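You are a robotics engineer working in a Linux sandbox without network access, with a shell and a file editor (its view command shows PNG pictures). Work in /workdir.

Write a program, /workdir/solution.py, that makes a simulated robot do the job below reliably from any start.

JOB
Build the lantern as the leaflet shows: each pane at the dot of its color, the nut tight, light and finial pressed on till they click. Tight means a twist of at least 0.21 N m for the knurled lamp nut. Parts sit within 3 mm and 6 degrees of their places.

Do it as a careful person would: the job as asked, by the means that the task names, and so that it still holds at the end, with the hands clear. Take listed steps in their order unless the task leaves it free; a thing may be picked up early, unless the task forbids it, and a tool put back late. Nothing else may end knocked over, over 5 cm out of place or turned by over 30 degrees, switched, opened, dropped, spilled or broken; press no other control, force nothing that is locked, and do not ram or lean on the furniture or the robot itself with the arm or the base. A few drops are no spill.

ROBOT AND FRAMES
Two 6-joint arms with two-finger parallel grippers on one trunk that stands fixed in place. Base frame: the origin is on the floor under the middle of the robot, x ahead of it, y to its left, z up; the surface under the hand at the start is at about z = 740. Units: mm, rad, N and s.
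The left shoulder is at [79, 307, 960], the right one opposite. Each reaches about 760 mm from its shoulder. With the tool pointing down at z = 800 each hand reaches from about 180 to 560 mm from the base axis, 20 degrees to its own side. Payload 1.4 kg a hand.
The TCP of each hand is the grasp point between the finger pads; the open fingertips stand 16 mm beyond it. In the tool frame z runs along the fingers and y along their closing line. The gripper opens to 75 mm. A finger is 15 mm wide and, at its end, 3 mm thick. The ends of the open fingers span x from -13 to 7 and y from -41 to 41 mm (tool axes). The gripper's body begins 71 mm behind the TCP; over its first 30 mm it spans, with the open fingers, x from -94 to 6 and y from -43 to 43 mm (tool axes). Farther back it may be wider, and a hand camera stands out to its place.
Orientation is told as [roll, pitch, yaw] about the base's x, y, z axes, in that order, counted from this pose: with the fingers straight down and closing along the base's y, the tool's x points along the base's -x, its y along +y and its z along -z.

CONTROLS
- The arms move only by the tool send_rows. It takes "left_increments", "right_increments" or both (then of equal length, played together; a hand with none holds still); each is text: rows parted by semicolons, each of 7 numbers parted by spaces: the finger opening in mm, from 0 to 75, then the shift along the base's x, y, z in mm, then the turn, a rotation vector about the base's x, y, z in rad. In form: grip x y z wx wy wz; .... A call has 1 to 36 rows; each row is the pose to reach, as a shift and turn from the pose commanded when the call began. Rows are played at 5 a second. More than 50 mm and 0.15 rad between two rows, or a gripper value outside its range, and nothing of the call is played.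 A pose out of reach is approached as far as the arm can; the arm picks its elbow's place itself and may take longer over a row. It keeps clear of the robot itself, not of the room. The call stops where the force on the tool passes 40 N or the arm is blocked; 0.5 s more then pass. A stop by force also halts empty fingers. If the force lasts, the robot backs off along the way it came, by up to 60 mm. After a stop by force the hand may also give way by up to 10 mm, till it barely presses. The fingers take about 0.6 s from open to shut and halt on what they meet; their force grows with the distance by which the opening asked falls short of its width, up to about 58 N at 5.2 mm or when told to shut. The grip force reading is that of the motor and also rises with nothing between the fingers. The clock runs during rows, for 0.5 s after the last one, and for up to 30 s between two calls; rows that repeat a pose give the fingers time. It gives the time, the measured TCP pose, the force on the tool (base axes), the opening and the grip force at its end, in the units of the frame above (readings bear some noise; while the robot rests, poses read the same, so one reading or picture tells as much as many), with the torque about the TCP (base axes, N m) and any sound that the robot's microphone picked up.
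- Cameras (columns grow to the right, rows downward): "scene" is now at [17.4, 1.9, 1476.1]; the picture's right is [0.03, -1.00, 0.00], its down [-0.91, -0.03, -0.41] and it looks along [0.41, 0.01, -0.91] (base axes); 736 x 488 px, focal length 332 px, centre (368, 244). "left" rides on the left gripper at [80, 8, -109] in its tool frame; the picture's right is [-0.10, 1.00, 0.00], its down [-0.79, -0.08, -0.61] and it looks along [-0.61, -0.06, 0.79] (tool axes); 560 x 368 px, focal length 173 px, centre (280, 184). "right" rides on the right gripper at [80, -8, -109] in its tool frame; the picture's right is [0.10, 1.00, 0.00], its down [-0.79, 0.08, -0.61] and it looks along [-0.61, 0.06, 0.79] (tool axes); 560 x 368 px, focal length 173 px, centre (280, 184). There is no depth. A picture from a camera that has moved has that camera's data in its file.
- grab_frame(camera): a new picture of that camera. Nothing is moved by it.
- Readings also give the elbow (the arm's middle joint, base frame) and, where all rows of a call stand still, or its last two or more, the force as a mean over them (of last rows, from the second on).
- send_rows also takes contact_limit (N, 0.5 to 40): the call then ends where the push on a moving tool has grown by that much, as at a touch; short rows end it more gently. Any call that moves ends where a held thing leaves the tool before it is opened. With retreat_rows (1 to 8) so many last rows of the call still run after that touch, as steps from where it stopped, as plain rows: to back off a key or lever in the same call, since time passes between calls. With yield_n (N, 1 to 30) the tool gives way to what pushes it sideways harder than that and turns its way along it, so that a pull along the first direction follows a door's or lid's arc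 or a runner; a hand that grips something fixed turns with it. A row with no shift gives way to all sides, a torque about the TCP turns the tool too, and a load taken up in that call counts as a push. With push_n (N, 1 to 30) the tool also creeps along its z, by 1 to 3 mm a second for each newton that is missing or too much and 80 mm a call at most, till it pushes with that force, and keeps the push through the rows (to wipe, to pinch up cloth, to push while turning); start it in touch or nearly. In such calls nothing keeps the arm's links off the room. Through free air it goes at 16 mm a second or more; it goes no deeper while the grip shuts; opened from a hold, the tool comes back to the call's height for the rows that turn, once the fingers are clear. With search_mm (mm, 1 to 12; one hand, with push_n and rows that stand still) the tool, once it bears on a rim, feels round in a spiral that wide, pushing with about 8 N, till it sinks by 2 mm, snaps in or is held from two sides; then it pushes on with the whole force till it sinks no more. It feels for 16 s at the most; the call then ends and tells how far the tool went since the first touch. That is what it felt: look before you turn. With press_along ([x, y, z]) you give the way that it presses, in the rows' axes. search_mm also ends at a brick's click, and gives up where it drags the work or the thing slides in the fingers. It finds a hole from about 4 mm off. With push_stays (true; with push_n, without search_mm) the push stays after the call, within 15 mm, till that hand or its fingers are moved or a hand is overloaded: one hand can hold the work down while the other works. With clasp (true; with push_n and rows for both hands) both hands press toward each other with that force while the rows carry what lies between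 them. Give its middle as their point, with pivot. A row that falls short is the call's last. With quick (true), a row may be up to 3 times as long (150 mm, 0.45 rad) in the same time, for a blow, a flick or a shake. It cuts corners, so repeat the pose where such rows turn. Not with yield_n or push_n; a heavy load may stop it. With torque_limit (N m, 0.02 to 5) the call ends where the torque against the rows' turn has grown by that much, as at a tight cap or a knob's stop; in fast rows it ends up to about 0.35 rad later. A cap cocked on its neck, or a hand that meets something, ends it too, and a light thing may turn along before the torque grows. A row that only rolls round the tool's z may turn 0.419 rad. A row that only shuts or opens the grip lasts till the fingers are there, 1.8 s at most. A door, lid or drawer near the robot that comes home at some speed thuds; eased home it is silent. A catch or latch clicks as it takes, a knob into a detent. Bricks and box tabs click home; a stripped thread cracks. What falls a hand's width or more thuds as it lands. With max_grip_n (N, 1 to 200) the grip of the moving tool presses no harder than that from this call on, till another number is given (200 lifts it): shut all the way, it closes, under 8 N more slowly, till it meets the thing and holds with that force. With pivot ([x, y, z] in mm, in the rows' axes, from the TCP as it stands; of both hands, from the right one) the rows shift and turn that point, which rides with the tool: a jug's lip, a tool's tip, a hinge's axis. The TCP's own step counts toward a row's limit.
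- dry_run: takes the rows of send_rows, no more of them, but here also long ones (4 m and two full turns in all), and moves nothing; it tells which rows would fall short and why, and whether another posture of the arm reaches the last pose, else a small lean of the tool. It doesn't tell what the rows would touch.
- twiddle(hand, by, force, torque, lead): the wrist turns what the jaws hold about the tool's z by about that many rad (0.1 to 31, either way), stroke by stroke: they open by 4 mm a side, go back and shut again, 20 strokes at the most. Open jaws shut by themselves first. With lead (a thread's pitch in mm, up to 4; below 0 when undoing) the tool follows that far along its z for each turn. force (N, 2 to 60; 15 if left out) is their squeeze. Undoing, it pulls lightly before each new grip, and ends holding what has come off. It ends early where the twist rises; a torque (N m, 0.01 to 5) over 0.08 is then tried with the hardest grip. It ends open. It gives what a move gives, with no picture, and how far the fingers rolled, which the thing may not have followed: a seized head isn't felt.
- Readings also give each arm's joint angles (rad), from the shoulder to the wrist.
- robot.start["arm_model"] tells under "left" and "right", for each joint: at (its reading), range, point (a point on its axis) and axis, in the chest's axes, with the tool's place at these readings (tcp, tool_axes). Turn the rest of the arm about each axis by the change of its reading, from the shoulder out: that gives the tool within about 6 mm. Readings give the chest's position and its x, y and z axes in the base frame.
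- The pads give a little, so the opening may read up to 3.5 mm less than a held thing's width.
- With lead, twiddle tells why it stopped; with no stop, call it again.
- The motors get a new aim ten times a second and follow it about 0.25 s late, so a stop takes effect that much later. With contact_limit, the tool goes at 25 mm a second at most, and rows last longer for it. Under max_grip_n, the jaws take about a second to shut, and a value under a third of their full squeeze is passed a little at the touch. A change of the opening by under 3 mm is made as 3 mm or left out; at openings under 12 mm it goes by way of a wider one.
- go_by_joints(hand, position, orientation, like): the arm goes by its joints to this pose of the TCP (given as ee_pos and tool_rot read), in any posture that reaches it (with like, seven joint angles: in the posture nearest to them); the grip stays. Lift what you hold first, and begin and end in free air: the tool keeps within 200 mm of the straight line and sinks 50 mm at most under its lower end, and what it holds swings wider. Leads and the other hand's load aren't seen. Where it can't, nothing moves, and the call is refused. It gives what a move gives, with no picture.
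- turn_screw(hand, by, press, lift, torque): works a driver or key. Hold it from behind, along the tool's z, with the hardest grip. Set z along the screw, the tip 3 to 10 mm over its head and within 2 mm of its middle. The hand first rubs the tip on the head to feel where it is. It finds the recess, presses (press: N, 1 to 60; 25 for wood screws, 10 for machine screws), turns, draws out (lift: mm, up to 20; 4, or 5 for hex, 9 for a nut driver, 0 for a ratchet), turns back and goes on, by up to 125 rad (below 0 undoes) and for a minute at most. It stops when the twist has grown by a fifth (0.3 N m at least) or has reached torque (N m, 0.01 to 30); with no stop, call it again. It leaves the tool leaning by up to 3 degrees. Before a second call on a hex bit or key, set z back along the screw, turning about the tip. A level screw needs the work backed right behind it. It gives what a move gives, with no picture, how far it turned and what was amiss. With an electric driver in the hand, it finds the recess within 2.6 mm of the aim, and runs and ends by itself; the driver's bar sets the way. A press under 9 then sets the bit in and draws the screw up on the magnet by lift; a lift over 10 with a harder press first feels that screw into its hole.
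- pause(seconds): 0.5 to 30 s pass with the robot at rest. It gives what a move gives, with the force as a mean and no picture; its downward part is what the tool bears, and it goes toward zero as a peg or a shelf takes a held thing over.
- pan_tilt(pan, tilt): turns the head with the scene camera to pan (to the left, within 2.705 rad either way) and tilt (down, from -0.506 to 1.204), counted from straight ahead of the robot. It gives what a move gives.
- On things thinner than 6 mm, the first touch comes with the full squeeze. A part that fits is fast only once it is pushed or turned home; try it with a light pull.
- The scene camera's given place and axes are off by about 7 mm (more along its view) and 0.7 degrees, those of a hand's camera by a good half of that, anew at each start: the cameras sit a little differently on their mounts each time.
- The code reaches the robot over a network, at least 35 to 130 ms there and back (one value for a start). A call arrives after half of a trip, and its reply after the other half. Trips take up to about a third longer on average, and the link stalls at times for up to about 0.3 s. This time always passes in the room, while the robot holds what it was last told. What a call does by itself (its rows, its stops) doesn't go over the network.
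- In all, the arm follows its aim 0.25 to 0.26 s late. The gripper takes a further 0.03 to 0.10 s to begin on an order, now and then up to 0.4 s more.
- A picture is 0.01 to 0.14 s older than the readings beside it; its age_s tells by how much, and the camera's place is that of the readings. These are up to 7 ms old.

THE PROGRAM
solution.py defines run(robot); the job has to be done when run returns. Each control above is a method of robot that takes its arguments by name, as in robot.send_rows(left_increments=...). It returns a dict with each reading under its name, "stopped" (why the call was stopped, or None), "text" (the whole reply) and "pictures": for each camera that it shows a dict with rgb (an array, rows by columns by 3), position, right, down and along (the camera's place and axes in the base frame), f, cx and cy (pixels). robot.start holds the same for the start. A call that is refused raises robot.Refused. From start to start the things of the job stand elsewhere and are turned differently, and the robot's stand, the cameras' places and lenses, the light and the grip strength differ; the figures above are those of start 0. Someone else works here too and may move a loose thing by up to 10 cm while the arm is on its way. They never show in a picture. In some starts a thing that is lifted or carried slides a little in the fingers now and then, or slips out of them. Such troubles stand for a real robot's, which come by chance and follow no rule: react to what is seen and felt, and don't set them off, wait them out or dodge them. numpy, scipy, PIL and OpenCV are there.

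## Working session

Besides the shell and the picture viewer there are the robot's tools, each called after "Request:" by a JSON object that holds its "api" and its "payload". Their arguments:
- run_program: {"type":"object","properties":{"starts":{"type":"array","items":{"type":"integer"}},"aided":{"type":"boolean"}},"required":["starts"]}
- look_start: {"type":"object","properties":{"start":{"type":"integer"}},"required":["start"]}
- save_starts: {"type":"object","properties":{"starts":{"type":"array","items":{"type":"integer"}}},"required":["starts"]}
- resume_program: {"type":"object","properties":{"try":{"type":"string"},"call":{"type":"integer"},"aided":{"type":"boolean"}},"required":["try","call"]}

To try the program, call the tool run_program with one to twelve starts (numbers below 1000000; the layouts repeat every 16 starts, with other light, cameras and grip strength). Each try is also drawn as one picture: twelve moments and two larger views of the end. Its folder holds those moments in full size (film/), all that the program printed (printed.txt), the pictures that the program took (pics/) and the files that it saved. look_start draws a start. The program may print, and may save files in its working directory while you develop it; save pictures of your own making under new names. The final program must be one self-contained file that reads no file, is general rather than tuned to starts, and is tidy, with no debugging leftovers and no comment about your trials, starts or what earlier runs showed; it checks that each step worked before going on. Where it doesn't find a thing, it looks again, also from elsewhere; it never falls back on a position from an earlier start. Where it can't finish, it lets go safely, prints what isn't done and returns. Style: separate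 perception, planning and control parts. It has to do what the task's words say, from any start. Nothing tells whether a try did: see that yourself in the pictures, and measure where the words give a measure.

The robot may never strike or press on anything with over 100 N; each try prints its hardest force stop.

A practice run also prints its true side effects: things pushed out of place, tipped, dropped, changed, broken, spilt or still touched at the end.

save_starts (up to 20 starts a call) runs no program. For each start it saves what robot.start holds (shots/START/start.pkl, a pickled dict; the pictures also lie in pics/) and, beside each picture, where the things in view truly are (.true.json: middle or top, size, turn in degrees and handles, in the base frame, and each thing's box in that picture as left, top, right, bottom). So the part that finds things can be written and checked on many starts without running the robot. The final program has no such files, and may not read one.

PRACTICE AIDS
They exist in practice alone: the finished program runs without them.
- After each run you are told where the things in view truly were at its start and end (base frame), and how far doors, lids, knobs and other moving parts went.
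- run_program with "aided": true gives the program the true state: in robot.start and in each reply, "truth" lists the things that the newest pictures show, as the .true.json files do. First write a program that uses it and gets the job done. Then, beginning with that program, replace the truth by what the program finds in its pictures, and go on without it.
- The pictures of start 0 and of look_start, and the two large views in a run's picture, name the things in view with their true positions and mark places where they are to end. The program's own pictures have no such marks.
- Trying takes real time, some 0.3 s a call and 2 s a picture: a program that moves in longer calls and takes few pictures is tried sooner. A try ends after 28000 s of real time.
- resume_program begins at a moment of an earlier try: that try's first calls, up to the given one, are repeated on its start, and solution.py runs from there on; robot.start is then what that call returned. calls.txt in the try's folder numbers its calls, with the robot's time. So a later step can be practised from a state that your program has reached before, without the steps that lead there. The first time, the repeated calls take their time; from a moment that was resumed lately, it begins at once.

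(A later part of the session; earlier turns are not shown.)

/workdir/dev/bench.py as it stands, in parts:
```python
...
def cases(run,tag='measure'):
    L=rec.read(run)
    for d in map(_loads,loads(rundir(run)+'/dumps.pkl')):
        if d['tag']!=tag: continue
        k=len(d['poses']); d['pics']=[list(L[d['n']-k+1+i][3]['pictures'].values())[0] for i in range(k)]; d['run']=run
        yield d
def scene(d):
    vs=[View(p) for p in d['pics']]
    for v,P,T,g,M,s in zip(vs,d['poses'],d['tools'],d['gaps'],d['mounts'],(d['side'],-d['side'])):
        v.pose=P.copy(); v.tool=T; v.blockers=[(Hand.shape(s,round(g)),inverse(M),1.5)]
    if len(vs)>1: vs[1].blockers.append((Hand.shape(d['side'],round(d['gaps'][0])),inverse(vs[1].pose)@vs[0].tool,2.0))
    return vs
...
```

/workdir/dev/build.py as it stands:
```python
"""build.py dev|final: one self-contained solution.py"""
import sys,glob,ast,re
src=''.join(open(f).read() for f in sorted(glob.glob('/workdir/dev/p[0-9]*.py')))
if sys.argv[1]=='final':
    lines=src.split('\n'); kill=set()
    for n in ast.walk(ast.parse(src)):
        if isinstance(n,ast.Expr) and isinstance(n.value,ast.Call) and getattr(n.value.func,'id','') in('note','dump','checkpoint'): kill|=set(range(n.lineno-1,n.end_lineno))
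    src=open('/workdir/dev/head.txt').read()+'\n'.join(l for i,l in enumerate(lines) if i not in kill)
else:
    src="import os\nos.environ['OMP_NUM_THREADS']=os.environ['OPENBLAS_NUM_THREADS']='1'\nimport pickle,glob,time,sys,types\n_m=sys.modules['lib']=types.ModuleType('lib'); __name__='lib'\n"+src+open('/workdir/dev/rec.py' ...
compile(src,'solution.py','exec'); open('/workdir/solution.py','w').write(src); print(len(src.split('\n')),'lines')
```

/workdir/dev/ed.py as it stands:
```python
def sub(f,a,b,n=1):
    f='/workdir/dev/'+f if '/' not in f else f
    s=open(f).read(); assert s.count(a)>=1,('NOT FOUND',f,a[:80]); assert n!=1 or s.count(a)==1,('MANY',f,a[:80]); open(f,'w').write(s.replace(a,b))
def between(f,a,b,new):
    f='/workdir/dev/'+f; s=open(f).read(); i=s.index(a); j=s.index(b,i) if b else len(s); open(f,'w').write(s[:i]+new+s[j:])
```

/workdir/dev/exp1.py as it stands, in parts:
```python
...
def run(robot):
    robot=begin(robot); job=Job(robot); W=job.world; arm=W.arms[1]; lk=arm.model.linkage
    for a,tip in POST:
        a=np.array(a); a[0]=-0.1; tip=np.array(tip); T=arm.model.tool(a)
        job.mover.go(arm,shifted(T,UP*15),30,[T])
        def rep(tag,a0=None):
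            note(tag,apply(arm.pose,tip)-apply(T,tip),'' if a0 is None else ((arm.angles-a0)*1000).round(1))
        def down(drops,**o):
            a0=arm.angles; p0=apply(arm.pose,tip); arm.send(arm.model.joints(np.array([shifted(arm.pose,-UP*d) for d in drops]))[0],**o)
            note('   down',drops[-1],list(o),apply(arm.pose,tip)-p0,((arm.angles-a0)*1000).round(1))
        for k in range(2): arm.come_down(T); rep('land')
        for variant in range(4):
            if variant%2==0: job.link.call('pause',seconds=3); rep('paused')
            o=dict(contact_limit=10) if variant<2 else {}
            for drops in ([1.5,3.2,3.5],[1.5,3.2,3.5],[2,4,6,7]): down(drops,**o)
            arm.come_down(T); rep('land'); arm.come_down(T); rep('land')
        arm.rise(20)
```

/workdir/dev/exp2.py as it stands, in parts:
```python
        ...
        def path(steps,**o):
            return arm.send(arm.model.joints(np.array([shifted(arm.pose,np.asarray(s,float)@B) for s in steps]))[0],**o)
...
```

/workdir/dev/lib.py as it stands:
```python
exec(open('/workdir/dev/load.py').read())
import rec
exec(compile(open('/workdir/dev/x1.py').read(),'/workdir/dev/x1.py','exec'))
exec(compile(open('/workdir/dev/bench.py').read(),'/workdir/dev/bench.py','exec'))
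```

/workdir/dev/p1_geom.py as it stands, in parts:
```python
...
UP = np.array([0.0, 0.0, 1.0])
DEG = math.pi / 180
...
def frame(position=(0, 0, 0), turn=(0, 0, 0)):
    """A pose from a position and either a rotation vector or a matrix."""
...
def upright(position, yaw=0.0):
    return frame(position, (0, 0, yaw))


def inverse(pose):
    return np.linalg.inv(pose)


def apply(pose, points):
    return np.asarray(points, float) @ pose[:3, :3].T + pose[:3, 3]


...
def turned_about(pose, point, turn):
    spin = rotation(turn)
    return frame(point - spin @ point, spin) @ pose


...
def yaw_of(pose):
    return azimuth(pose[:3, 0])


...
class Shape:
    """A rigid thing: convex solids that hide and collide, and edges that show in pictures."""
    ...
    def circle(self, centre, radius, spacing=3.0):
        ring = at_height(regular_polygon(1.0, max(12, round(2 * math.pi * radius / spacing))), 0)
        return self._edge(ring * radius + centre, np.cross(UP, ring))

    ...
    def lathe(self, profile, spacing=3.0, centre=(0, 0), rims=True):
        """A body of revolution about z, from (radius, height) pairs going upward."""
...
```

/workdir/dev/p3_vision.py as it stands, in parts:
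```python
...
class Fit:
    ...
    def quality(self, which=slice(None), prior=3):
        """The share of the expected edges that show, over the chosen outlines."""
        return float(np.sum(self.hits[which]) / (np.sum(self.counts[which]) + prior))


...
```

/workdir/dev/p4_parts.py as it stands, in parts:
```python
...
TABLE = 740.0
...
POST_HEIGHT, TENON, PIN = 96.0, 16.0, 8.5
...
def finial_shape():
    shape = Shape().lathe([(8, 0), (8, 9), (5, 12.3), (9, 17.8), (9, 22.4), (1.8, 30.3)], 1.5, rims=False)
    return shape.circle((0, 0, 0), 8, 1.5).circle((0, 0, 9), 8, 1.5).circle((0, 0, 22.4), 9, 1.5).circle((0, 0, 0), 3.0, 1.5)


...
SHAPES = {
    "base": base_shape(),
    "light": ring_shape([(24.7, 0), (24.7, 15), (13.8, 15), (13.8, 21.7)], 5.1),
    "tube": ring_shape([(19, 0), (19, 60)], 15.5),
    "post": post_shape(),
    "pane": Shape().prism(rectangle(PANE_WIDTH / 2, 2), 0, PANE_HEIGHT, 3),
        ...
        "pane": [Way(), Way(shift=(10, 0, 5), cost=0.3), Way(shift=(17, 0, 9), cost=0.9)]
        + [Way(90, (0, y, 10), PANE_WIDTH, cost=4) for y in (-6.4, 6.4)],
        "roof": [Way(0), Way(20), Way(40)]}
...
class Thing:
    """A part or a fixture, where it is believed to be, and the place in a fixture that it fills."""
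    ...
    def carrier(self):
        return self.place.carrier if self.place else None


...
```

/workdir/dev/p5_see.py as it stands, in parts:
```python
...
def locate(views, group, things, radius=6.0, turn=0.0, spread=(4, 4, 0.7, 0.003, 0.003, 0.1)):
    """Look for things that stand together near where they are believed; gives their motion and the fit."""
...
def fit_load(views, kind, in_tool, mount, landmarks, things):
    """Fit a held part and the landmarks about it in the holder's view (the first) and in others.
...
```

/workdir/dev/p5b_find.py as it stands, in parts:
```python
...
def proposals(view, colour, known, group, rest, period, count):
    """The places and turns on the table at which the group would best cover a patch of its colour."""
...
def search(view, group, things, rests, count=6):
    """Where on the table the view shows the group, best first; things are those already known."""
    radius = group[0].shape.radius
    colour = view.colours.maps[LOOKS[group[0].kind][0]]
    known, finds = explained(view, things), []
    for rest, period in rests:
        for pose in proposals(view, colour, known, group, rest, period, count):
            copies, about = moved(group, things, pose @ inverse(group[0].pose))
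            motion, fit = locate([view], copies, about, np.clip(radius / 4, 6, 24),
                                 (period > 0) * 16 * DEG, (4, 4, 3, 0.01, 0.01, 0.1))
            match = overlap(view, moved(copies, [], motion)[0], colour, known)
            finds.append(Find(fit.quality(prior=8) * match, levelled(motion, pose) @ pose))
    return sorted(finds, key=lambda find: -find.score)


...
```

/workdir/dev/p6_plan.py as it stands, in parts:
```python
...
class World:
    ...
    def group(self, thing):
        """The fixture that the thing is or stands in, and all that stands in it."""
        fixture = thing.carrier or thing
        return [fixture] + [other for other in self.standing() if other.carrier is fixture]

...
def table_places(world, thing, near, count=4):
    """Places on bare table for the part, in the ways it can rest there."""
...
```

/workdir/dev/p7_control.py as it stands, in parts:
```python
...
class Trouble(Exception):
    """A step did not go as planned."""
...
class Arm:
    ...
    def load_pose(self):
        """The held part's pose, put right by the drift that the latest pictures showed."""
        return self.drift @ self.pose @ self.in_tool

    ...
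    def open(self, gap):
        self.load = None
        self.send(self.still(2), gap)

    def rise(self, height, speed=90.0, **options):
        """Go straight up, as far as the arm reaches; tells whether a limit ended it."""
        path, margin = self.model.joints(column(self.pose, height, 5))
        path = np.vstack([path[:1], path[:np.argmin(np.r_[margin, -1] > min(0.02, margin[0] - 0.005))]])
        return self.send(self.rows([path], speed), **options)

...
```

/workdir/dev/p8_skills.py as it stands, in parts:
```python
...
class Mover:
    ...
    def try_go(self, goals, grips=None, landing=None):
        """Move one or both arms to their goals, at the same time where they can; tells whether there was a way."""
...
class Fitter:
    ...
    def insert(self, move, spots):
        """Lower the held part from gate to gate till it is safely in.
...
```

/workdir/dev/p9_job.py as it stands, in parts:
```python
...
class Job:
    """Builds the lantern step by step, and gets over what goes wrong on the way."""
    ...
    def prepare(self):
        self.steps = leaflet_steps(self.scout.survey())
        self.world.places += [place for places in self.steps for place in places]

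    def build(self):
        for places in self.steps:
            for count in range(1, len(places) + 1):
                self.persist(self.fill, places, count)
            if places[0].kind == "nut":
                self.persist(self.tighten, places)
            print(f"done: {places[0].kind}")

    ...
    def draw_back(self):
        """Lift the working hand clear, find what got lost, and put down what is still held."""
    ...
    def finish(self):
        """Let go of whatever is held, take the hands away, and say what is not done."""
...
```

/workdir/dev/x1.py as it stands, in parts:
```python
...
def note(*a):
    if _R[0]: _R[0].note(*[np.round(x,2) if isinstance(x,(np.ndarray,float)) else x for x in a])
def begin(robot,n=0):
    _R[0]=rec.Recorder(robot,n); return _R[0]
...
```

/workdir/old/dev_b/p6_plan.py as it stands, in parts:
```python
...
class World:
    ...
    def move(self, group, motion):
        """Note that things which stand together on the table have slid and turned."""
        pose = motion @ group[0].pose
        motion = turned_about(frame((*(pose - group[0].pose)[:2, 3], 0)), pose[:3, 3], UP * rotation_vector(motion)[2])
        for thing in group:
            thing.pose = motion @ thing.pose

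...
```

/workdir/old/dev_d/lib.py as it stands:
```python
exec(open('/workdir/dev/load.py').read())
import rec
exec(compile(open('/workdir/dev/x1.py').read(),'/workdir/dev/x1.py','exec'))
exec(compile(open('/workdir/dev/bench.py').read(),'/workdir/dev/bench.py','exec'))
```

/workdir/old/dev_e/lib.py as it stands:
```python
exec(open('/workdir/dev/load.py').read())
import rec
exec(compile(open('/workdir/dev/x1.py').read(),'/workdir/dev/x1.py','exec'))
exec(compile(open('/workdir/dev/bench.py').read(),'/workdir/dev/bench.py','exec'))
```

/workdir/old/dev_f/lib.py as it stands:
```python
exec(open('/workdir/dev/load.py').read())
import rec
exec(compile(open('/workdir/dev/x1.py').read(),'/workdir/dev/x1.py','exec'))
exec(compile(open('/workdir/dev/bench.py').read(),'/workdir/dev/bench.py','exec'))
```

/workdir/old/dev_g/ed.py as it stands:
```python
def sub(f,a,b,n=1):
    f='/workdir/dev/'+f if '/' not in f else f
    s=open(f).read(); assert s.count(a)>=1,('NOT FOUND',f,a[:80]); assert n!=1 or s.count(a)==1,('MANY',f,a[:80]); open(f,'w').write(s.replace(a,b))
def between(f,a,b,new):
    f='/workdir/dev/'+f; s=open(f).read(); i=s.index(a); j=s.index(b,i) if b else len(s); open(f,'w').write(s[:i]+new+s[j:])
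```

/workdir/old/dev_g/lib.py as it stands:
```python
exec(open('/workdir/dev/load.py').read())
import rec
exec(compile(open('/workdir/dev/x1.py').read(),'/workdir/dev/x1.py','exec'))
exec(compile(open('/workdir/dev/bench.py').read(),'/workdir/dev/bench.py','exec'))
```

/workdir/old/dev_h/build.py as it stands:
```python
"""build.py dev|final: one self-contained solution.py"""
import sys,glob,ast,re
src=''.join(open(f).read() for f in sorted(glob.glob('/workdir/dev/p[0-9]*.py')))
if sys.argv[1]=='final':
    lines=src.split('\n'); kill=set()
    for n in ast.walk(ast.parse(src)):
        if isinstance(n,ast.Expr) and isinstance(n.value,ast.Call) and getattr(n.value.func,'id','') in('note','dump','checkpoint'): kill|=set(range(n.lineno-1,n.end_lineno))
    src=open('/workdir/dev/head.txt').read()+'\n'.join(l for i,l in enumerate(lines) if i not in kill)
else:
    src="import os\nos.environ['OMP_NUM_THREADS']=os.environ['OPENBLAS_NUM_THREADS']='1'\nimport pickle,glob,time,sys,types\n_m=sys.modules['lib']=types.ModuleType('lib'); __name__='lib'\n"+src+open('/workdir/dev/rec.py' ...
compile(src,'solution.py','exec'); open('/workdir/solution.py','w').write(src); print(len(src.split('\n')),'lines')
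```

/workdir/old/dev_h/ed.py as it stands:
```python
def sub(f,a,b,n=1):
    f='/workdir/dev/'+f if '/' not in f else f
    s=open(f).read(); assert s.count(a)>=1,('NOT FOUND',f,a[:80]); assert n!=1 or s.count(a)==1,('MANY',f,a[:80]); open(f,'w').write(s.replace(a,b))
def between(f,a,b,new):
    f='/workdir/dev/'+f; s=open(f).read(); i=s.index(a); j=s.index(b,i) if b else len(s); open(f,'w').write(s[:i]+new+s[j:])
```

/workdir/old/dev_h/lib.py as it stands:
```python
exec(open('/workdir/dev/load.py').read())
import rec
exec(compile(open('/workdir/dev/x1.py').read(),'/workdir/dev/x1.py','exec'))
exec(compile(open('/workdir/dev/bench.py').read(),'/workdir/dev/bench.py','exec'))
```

```bash
cd /workdir; PYTHONPATH=dev python - <<'E'
from ed import *
sub('p4_parts.py','PANE_WIDTH, cost=4)','PANE_WIDTH, cost=8)')
E
grep -h "TROUBLE" runs/0[23]*/trace.txt | sed 's/^\[[0-9]*\] *//' | cut -c1-70 | sort | uniq -c | sort -rn | head -40; for f in $(grep -lE "TROUBLE the (base|post rack|pane rack) is not" runs/*/trace.txt); do echo $f; sed 's/  */ /g' $f | grep -B2 -A7 -E "TROUBLE the (base|post rack|pane rack) is not" | grep -E "MOVE|aim|search|TROUB|measure" | cut -c1-150 | head -6; done
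```

```text
     18 TROUBLE the bead does not go in
      9 TROUBLE an arm was held up: out of reach
      8 TROUBLE no hand can bring a pane to its place
      5 TROUBLE the fingers do not get round the post
      5 TROUBLE an arm was held up: stopped in row 1 (right hand): the force o
      4 TROUBLE the tube is not where it was
      4 TROUBLE the post does not go in
      4 TROUBLE the light is not where it was
      4 TROUBLE the finial is not where it was
      4 TROUBLE the fingers do not get round the cap
      4 TROUBLE the base is not where it was
      3 TROUBLE the tube is not home
      3 TROUBLE the pane is not where it was
      3 TROUBLE the light does not go in
      3 TROUBLE the fingers do not get round the pane
      3 TROUBLE the fingers do not get round the finial
      3 TROUBLE the fingers do not get round the bead
      3 TROUBLE an arm was held up: stopped in row 3 (right hand): the arm was
      2 TROUBLE the pane has shifted in the hand
      2 TROUBLE the finial is nowhere to be seen
      2 TROUBLE the cap is not where it was
      2 TROUBLE the cap has left the right hand
      2 TROUBLE no hand can bring a finial to its place
      1 TROUBLE the tube has left the left hand
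      1 TROUBLE the roof is not where it was
      1 TROUBLE the roof has shifted in the hand
      1 TROUBLE the roof has left the left hand
      1 TROUBLE the right arm cannot go straight there
      1 TROUBLE the posts stand the other way round
      1 TROUBLE the pane does not go in
      1 TROUBLE the nut is not where it was
      1 TROUBLE the nut has left the right hand
      1 TROUBLE the fingers do not get round the tube
      1 TROUBLE the cap has left the left hand
      1 TROUBLE the bead is not where it was
      1 TROUBLE send_rows was refused: row 2 steps farther than a row can; not
      1 TROUBLE an arm was held up: stopped in row 6 (right hand): the force o
      1 TROUBLE an arm was held up: stopped in row 6 (left hand): the force on
      1 TROUBLE an arm was held up: stopped in row 5 (right hand): the force o
      1 TROUBLE an arm was held up: stopped in row 5 (left hand): the force on
runs/028_start9/trace.txt
[385] TROUBLE the base is not where it was
runs/030_start4/trace.txt
[146] measure 0.19 0.23 slid [0.89 0.96 0.01] dG [-0.43 -0.03 0.22 -0.01 -0.01 0.01] drift [ 1.18 -1.13 -0.55]
[146] TROUBLE the base is not where it was
[150] search base [0.67, 0.67, 0.32, 0.25] [404.55 -39.11 764. ]
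[156] search light [0.26, 0.12, 0.03, 0.02] [ 507.33 -322.01 740. ]
runs/030_start9/trace.txt
[132] measure 0.12 0.12 slid [ 1.95 -0.54 -0. ] dG [ 0.08 0.08 -0.94 -0. 0. 0. ] drift [-0.58 0.54 0.06]
[132] TROUBLE the base is not where it was
[136] search base [0.76, 0.75, 0.75, 0.38] [394.54 -55.28 764. ]
[138] stopped: stopped in row 5 (right hand): the force on the tool passed its limit at 57 N (the readings are from after the stop); the commanded pos
[138] TROUBLE an arm was held up: stopped in row 5 (right hand): the force on the tool passed its limit at 57 N (the readings are from after the stop)
runs/031_start22/trace.txt
[532] stopped: stopped in row 4 (right hand): the torque grew by the amount asked; the commanded pose is now the measured one
[532] stroke False True 16.31 [-0.19, 0.26, 0.08] F [-3.9 -3.1 1.2] T [-0.06 -0.06 -0.22] gap 25.1/58 stopped in row 4 (right hand): the torque grew b
[534] TROUBLE the base is not where it was
[538] search base [0.45, 0.07] [418.14 10.46 764. ]
```

```bash
cd /workdir; cat > tmp/w5.py <<'E'
import sys; sys.path.insert(0,'/workdir/dev')
from lib import *
import lib
def fin(rim):
    shape = Shape().lathe([(8, 0), (8, 9), (5, 12.3), (9, 17.8), (9, 22.4), (1.8, 30.3)], 1.5, rims=False)
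    shape.circle((0, 0, 0), 8, 1.5).circle((0, 0, 9), 8, 1.5).circle((0, 0, 0), 3.0, 1.5)
    for z in rim: shape.circle((0,0,z),9,1.5)
    return shape
A=[];M=[]
for r in range(43,55):
    A+=[d for d in cases('037_start%d'%r,'aim') if d['thing'].kind=='finial' and not d['thing'].place][:2]
    M+=[d for d in cases('037_start%d'%r,'measure') if d['kind']=='finial'][:2]
for rim in ((),(22.4,),(17.8,),(17.8,22.4)):
    S=SHAPES['finial']=fin(rim); qa=[];qm=[]
    for d in A:
        v=scene(d)[0]; t=Thing('finial',d['thing'].pose); things=[x for x in d['things'] if x.kind!='finial']+[t]
        qa.append(locate([v],[t],things,d['radius'],min(0.4*d['radius']/S.radius,0.25),(3,3,2,.004,.004,.08))[1].quality())
    for d in M: qm.append(fit_load(scene(d),'finial',d['in_tool'],d['mounts'][0],d['landmarks'],d['things']).part)
    print(rim,'aim %.3f'%np.mean(qa),np.round(sorted(qa)[:5],2),'measure %.3f'%np.mean(qm),np.round(sorted(qm)[:5],2),np.round(qm[:2],2))
E
python tmp/w5.py
```

```text
() aim 0.593 [0.02 0.44 0.51 0.51 0.52] measure 0.663 [0.55 0.55 0.58 0.58 0.61] [0.7  0.66]
(22.4,) aim 0.574 [0.02 0.48 0.5  0.52 0.52] measure 0.635 [0.5  0.52 0.53 0.54 0.58] [0.52 0.59]
(17.8,) aim 0.569 [0.02 0.45 0.52 0.52 0.52] measure 0.595 [0.48 0.52 0.53 0.53 0.54] [0.66 0.66]
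(17.8, 22.4) aim 0.555 [0.02 0.47 0.47 0.48 0.49] measure 0.590 [0.5  0.51 0.52 0.53 0.53] [0.59 0.59]
```

```bash
cd /workdir; PYTHONPATH=dev python - <<'E'
from ed import *
sub('p4_parts.py','.circle((0, 0, 22.4), 9, 1.5)','')
sub('p5b_find.py','''    for rest, period in rests:
        for pose in proposals(view, colour, known, group, rest, period, count):''','''    for rest, period in rests:
        rest = upright((0, 0, 0), yaw_of(group[0].pose) - period * DEG / 2) @ rest
        for pose in proposals(view, colour, known, group, rest, period, count):''')
sub('p5b_find.py','''    """Where on the table the view shows the group, best first; things are those already known."""''','''    """Where on the table the view shows the group, best first; things are those already known.

    Of the turns that look alike, the one nearest to the group's former turn is taken.
    """''')
E
cat > dev/exp3.py <<'E'
def run(robot):
    robot=begin(robot); job=Job(robot)
    experiment=EXPERIMENT(robot.start)
    note('EXPERIMENT',experiment)
    put=job.fitter.put; count=collections.Counter()
    def dropping(move):
        k=move.thing.kind; count[k]+=move.place.carrier is not None and move.place.carrier.kind=='base'
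        if experiment and (k,count[k]) in (('post',3),('pane',5)) and not count[k,'done']:
            count[k,'done']=1; arm=move.arm; W=job.world
            for p in table_places(W,move.thing,np.array([330,arm.side*230,740.]),8)[::4]:
                c=apply(p.pose,move.thing.shape.middle)*(1,1,0)+UP*(TABLE+12+TENON*(k=='post'))
                for lean in (0.3,-0.3):
                    P=frame(c,arm.load_pose[:3,:3]); P=turned_about(P,c,arm.pose[:3,0]*(1,1,0)*lean*(k=='pane')+arm.pose[:3,1]*lean*(k=='post'))
                    if job.mover.try_go({arm:P@inverse(arm.in_tool)}):
                        move.thing.pose,move.thing.sure=arm.load_pose,False
                        arm.open(60); arm.rise(110); note('DROPPED',k,c)
                        raise Trouble('test drop')
        return put(move)
    job.fitter.put=dropping
    global checkpoint
    ck=checkpoint
    def checkpoint(j,why=''):
        del job.fitter.put; ck(j,why); job.fitter.put=dropping
    try:
        job.prepare(); steps=job.steps; failed=0
        for places in steps:
            job.steps=[places]
            try: job.build()
            except Exception:
                note(traceback.format_exc()); failed+=1
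                if failed>1: break
                job.draw_back()
        job.steps=steps
    except Exception: note(traceback.format_exc())
    job.finish(); note('END',job.link.readings.get('clock'))
def EXPERIMENT(start): return int(round(start['left_ee_pos'][0]*10))%3==0
E
cat dev/smoke.py; sed -i 's/^    global checkpoint$//' dev/exp3.py; sed -i 's/^    robot=begin(robot); job=Job(robot)$/    global checkpoint\n    robot=begin(robot); job=Job(robot)/' dev/exp3.py; python dev/build.py dev exp3.py; python - <<'E'
import pickle
print([(l,int(round(pickle.load(open(f'/workdir/shots/{l}/start.pkl','rb'))['left_ee_pos'][0]*10))%3) for l in range(16)])
E
ls shots | wc -l; ls tmp/*.py | head -80 | tr '\n' ' '
```

```text
import sys,os,runpy; sys.path.insert(0,'/workdir/dev')
os.environ['OMP_NUM_THREADS']=os.environ['OPENBLAS_NUM_THREADS']='1'
from lib import *
exec(compile(open('/workdir/dev/mock.py').read(),'/workdir/dev/mock.py','exec'))
d='/workdir/mruns/smoke'; os.makedirs(d,exist_ok=True); os.chdir(d)
for f in glob.glob('*.pkl'): os.remove(f)
m=Mock(int(sys.argv[1]),0); runpy.run_path('/workdir/solution.py')['run'](m); print(m.verdict())
if os.path.exists('trace.txt'): os.system('grep -A12 Traceback trace.txt | head -30')
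2756 lines
[(0, 1), (1, 0), (2, 1), (3, 1), (4, 1), (5, 0), (6, 0), (7, 0), (8, 2), (9, 2), (10, 0), (11, 1), (12, 1), (13, 1), (14, 1), (15, 0)]
16
tmp/a.py tmp/a1.py tmp/a2.py tmp/a3.py tmp/a4.py tmp/a5.py tmp/a6.py tmp/a7.py tmp/a8.py tmp/a9.py tmp/an1.py tmp/b1.py tmp/b2.py tmp/blocks.py tmp/body.py tmp/body2.py tmp/body3.py tmp/body4.py tmp/body5.py tmp/c1.py tmp/c4.py tmp/cal1.py tmp/cal2.py tmp/cal3.py tmp/d1.py tmp/d2.py tmp/d3.py tmp/d4.py tmp/d5.py tmp/d6.py tmp/dims.py tmp/dims2.py tmp/dims3.py tmp/e0.py tmp/e1.py tmp/e2.py tmp/e3.py tmp/e4.py tmp/e5.py tmp/e6.py tmp/fing.py tmp/fr.py tmp/fr2.py tmp/k1.py tmp/k2.py tmp/k3.py tmp/k4.py tmp/lean.py tmp/lp.py tmp/mklay.py tmp/mklay2.py tmp/ov.py tmp/pb.py tmp/post.py tmp/post2.py tmp/q.py tmp/s1.py tmp/s2.py tmp/s3.py tmp/s4.py tmp/t1.py tmp/t2.py tmp/w1.py tmp/w2.py tmp/w3.py tmp/w4.py tmp/w5.py tmp/ws.py 
```

```bash
cd /workdir; ls; ls dev; wc -l dev/p*.py; cat dev/build.py; cat dev/exp3.py; cat dev/devrun.py; cat dev/mall.sh
```

```text
dev
mruns
old
pics
runs
shots
solution.py
start0
tmp
__pycache__
bench.py
build.py
devrun.py
ed.py
events.py
exp1.py
exp2.py
exp3.py
geo.py
kin.py
lib.py
load.py
mall.sh
mock.py
mont.py
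mrun.py
p1_geom.py
p2_arm.py
p3_vision.py
p4_parts.py
p5_see.py
p5b_find.py
p6_plan.py
p7_control.py
p8_skills.py
p9_job.py
rec.py
rig.py
smoke.py
tr.sh
x1.py
   244 dev/p1_geom.py
   219 dev/p2_arm.py
   199 dev/p3_vision.py
   222 dev/p4_parts.py
   171 dev/p5_see.py
   204 dev/p5b_find.py
   453 dev/p6_plan.py
   216 dev/p7_control.py
   565 dev/p8_skills.py
   141 dev/p9_job.py
  2634 total
"""build.py dev|final: one self-contained solution.py"""
import sys,glob,ast,re
src=''.join(open(f).read() for f in sorted(glob.glob('/workdir/dev/p[0-9]*.py')))
if sys.argv[1]=='final':
    lines=src.split('\n'); kill=set()
    for n in ast.walk(ast.parse(src)):
        if isinstance(n,ast.Expr) and isinstance(n.value,ast.Call) and getattr(n.value.func,'id','') in('note','dump','checkpoint'): kill|=set(range(n.lineno-1,n.end_lineno))
    src=open('/workdir/dev/head.txt').read()+'\n'.join(l for i,l in enumerate(lines) if i not in kill)
else:
    src="import os\nos.environ['OMP_NUM_THREADS']=os.environ['OPENBLAS_NUM_THREADS']='1'\nimport pickle,glob,time,sys,types\n_m=sys.modules['lib']=types.ModuleType('lib'); __name__='lib'\n"+src+open('/workdir/dev/rec.py').read()+open('/workdir/dev/x1.py').read().replace('rec.Recorder','Recorder')+open('/workdir/dev/'+(sys.argv[2] if len(sys.argv)>2 else 'devrun.py')).read()+'_m.__dict__.update(globals())\nfor _c in list(globals().values()):\n    if isinstance(_c,type) and issubclass(_c,tuple): _c.__module__="lib"\n'
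compile(src,'solution.py','exec'); open('/workdir/solution.py','w').write(src); print(len(src.split('\n')),'lines')
def run(robot):
    global checkpoint
    robot=begin(robot); job=Job(robot)
    experiment=EXPERIMENT(robot.start)
    note('EXPERIMENT',experiment)
    put=job.fitter.put; count=collections.Counter()
    def dropping(move):
        k=move.thing.kind; count[k]+=move.place.carrier is not None and move.place.carrier.kind=='base'
        if experiment and (k,count[k]) in (('post',3),('pane',5)) and not count[k,'done']:
            count[k,'done']=1; arm=move.arm; W=job.world
            for p in table_places(W,move.thing,np.array([330,arm.side*230,740.]),8)[::4]:
                c=apply(p.pose,move.thing.shape.middle)*(1,1,0)+UP*(TABLE+12+TENON*(k=='post'))
                for lean in (0.3,-0.3):
                    P=frame(c,arm.load_pose[:3,:3]); P=turned_about(P,c,arm.pose[:3,0]*(1,1,0)*lean*(k=='pane')+arm.pose[:3,1]*lean*(k=='post'))
                    if job.mover.try_go({arm:P@inverse(arm.in_tool)}):
                        move.thing.pose,move.thing.sure=arm.load_pose,False
                        arm.open(60); arm.rise(110); note('DROPPED',k,c)
                        raise Trouble('test drop')
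        return put(move)
    job.fitter.put=dropping

    ck=checkpoint
    def checkpoint(j,why=''):
        del job.fitter.put; ck(j,why); job.fitter.put=dropping
    try:
        job.prepare(); steps=job.steps; failed=0
        for places in steps:
            job.steps=[places]
            try: job.build()
            except Exception:
                note(traceback.format_exc()); failed+=1
                if failed>1: break
                job.draw_back()
        job.steps=steps
    except Exception: note(traceback.format_exc())
    job.finish(); note('END',job.link.readings.get('clock'))
def EXPERIMENT(start): return int(round(start['left_ee_pos'][0]*10))%3==0
def run(robot):
    robot=begin(robot); job=Job(robot); job.PATIENCE=4
    try:
        job.prepare(); steps=job.steps; failed=0
        for places in steps:
            job.steps=[places]
            try: job.build()
            except Exception:
                note(traceback.format_exc()); failed+=1
                if failed>1: break
                job.draw_back()
        job.steps=steps
    except Exception: note(traceback.format_exc())
    job.finish(); note('END',job.link.readings.get('clock'))
#!/bin/bash
# mall.sh mode layouts...
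cd /workdir; m=$1; shift
printf '%s\n' "$@" | timeout 575 xargs -P 2 -n 1 python dev/mrun.py $m 2>&1 | sort -n | cut -c1-${W:-500}
```

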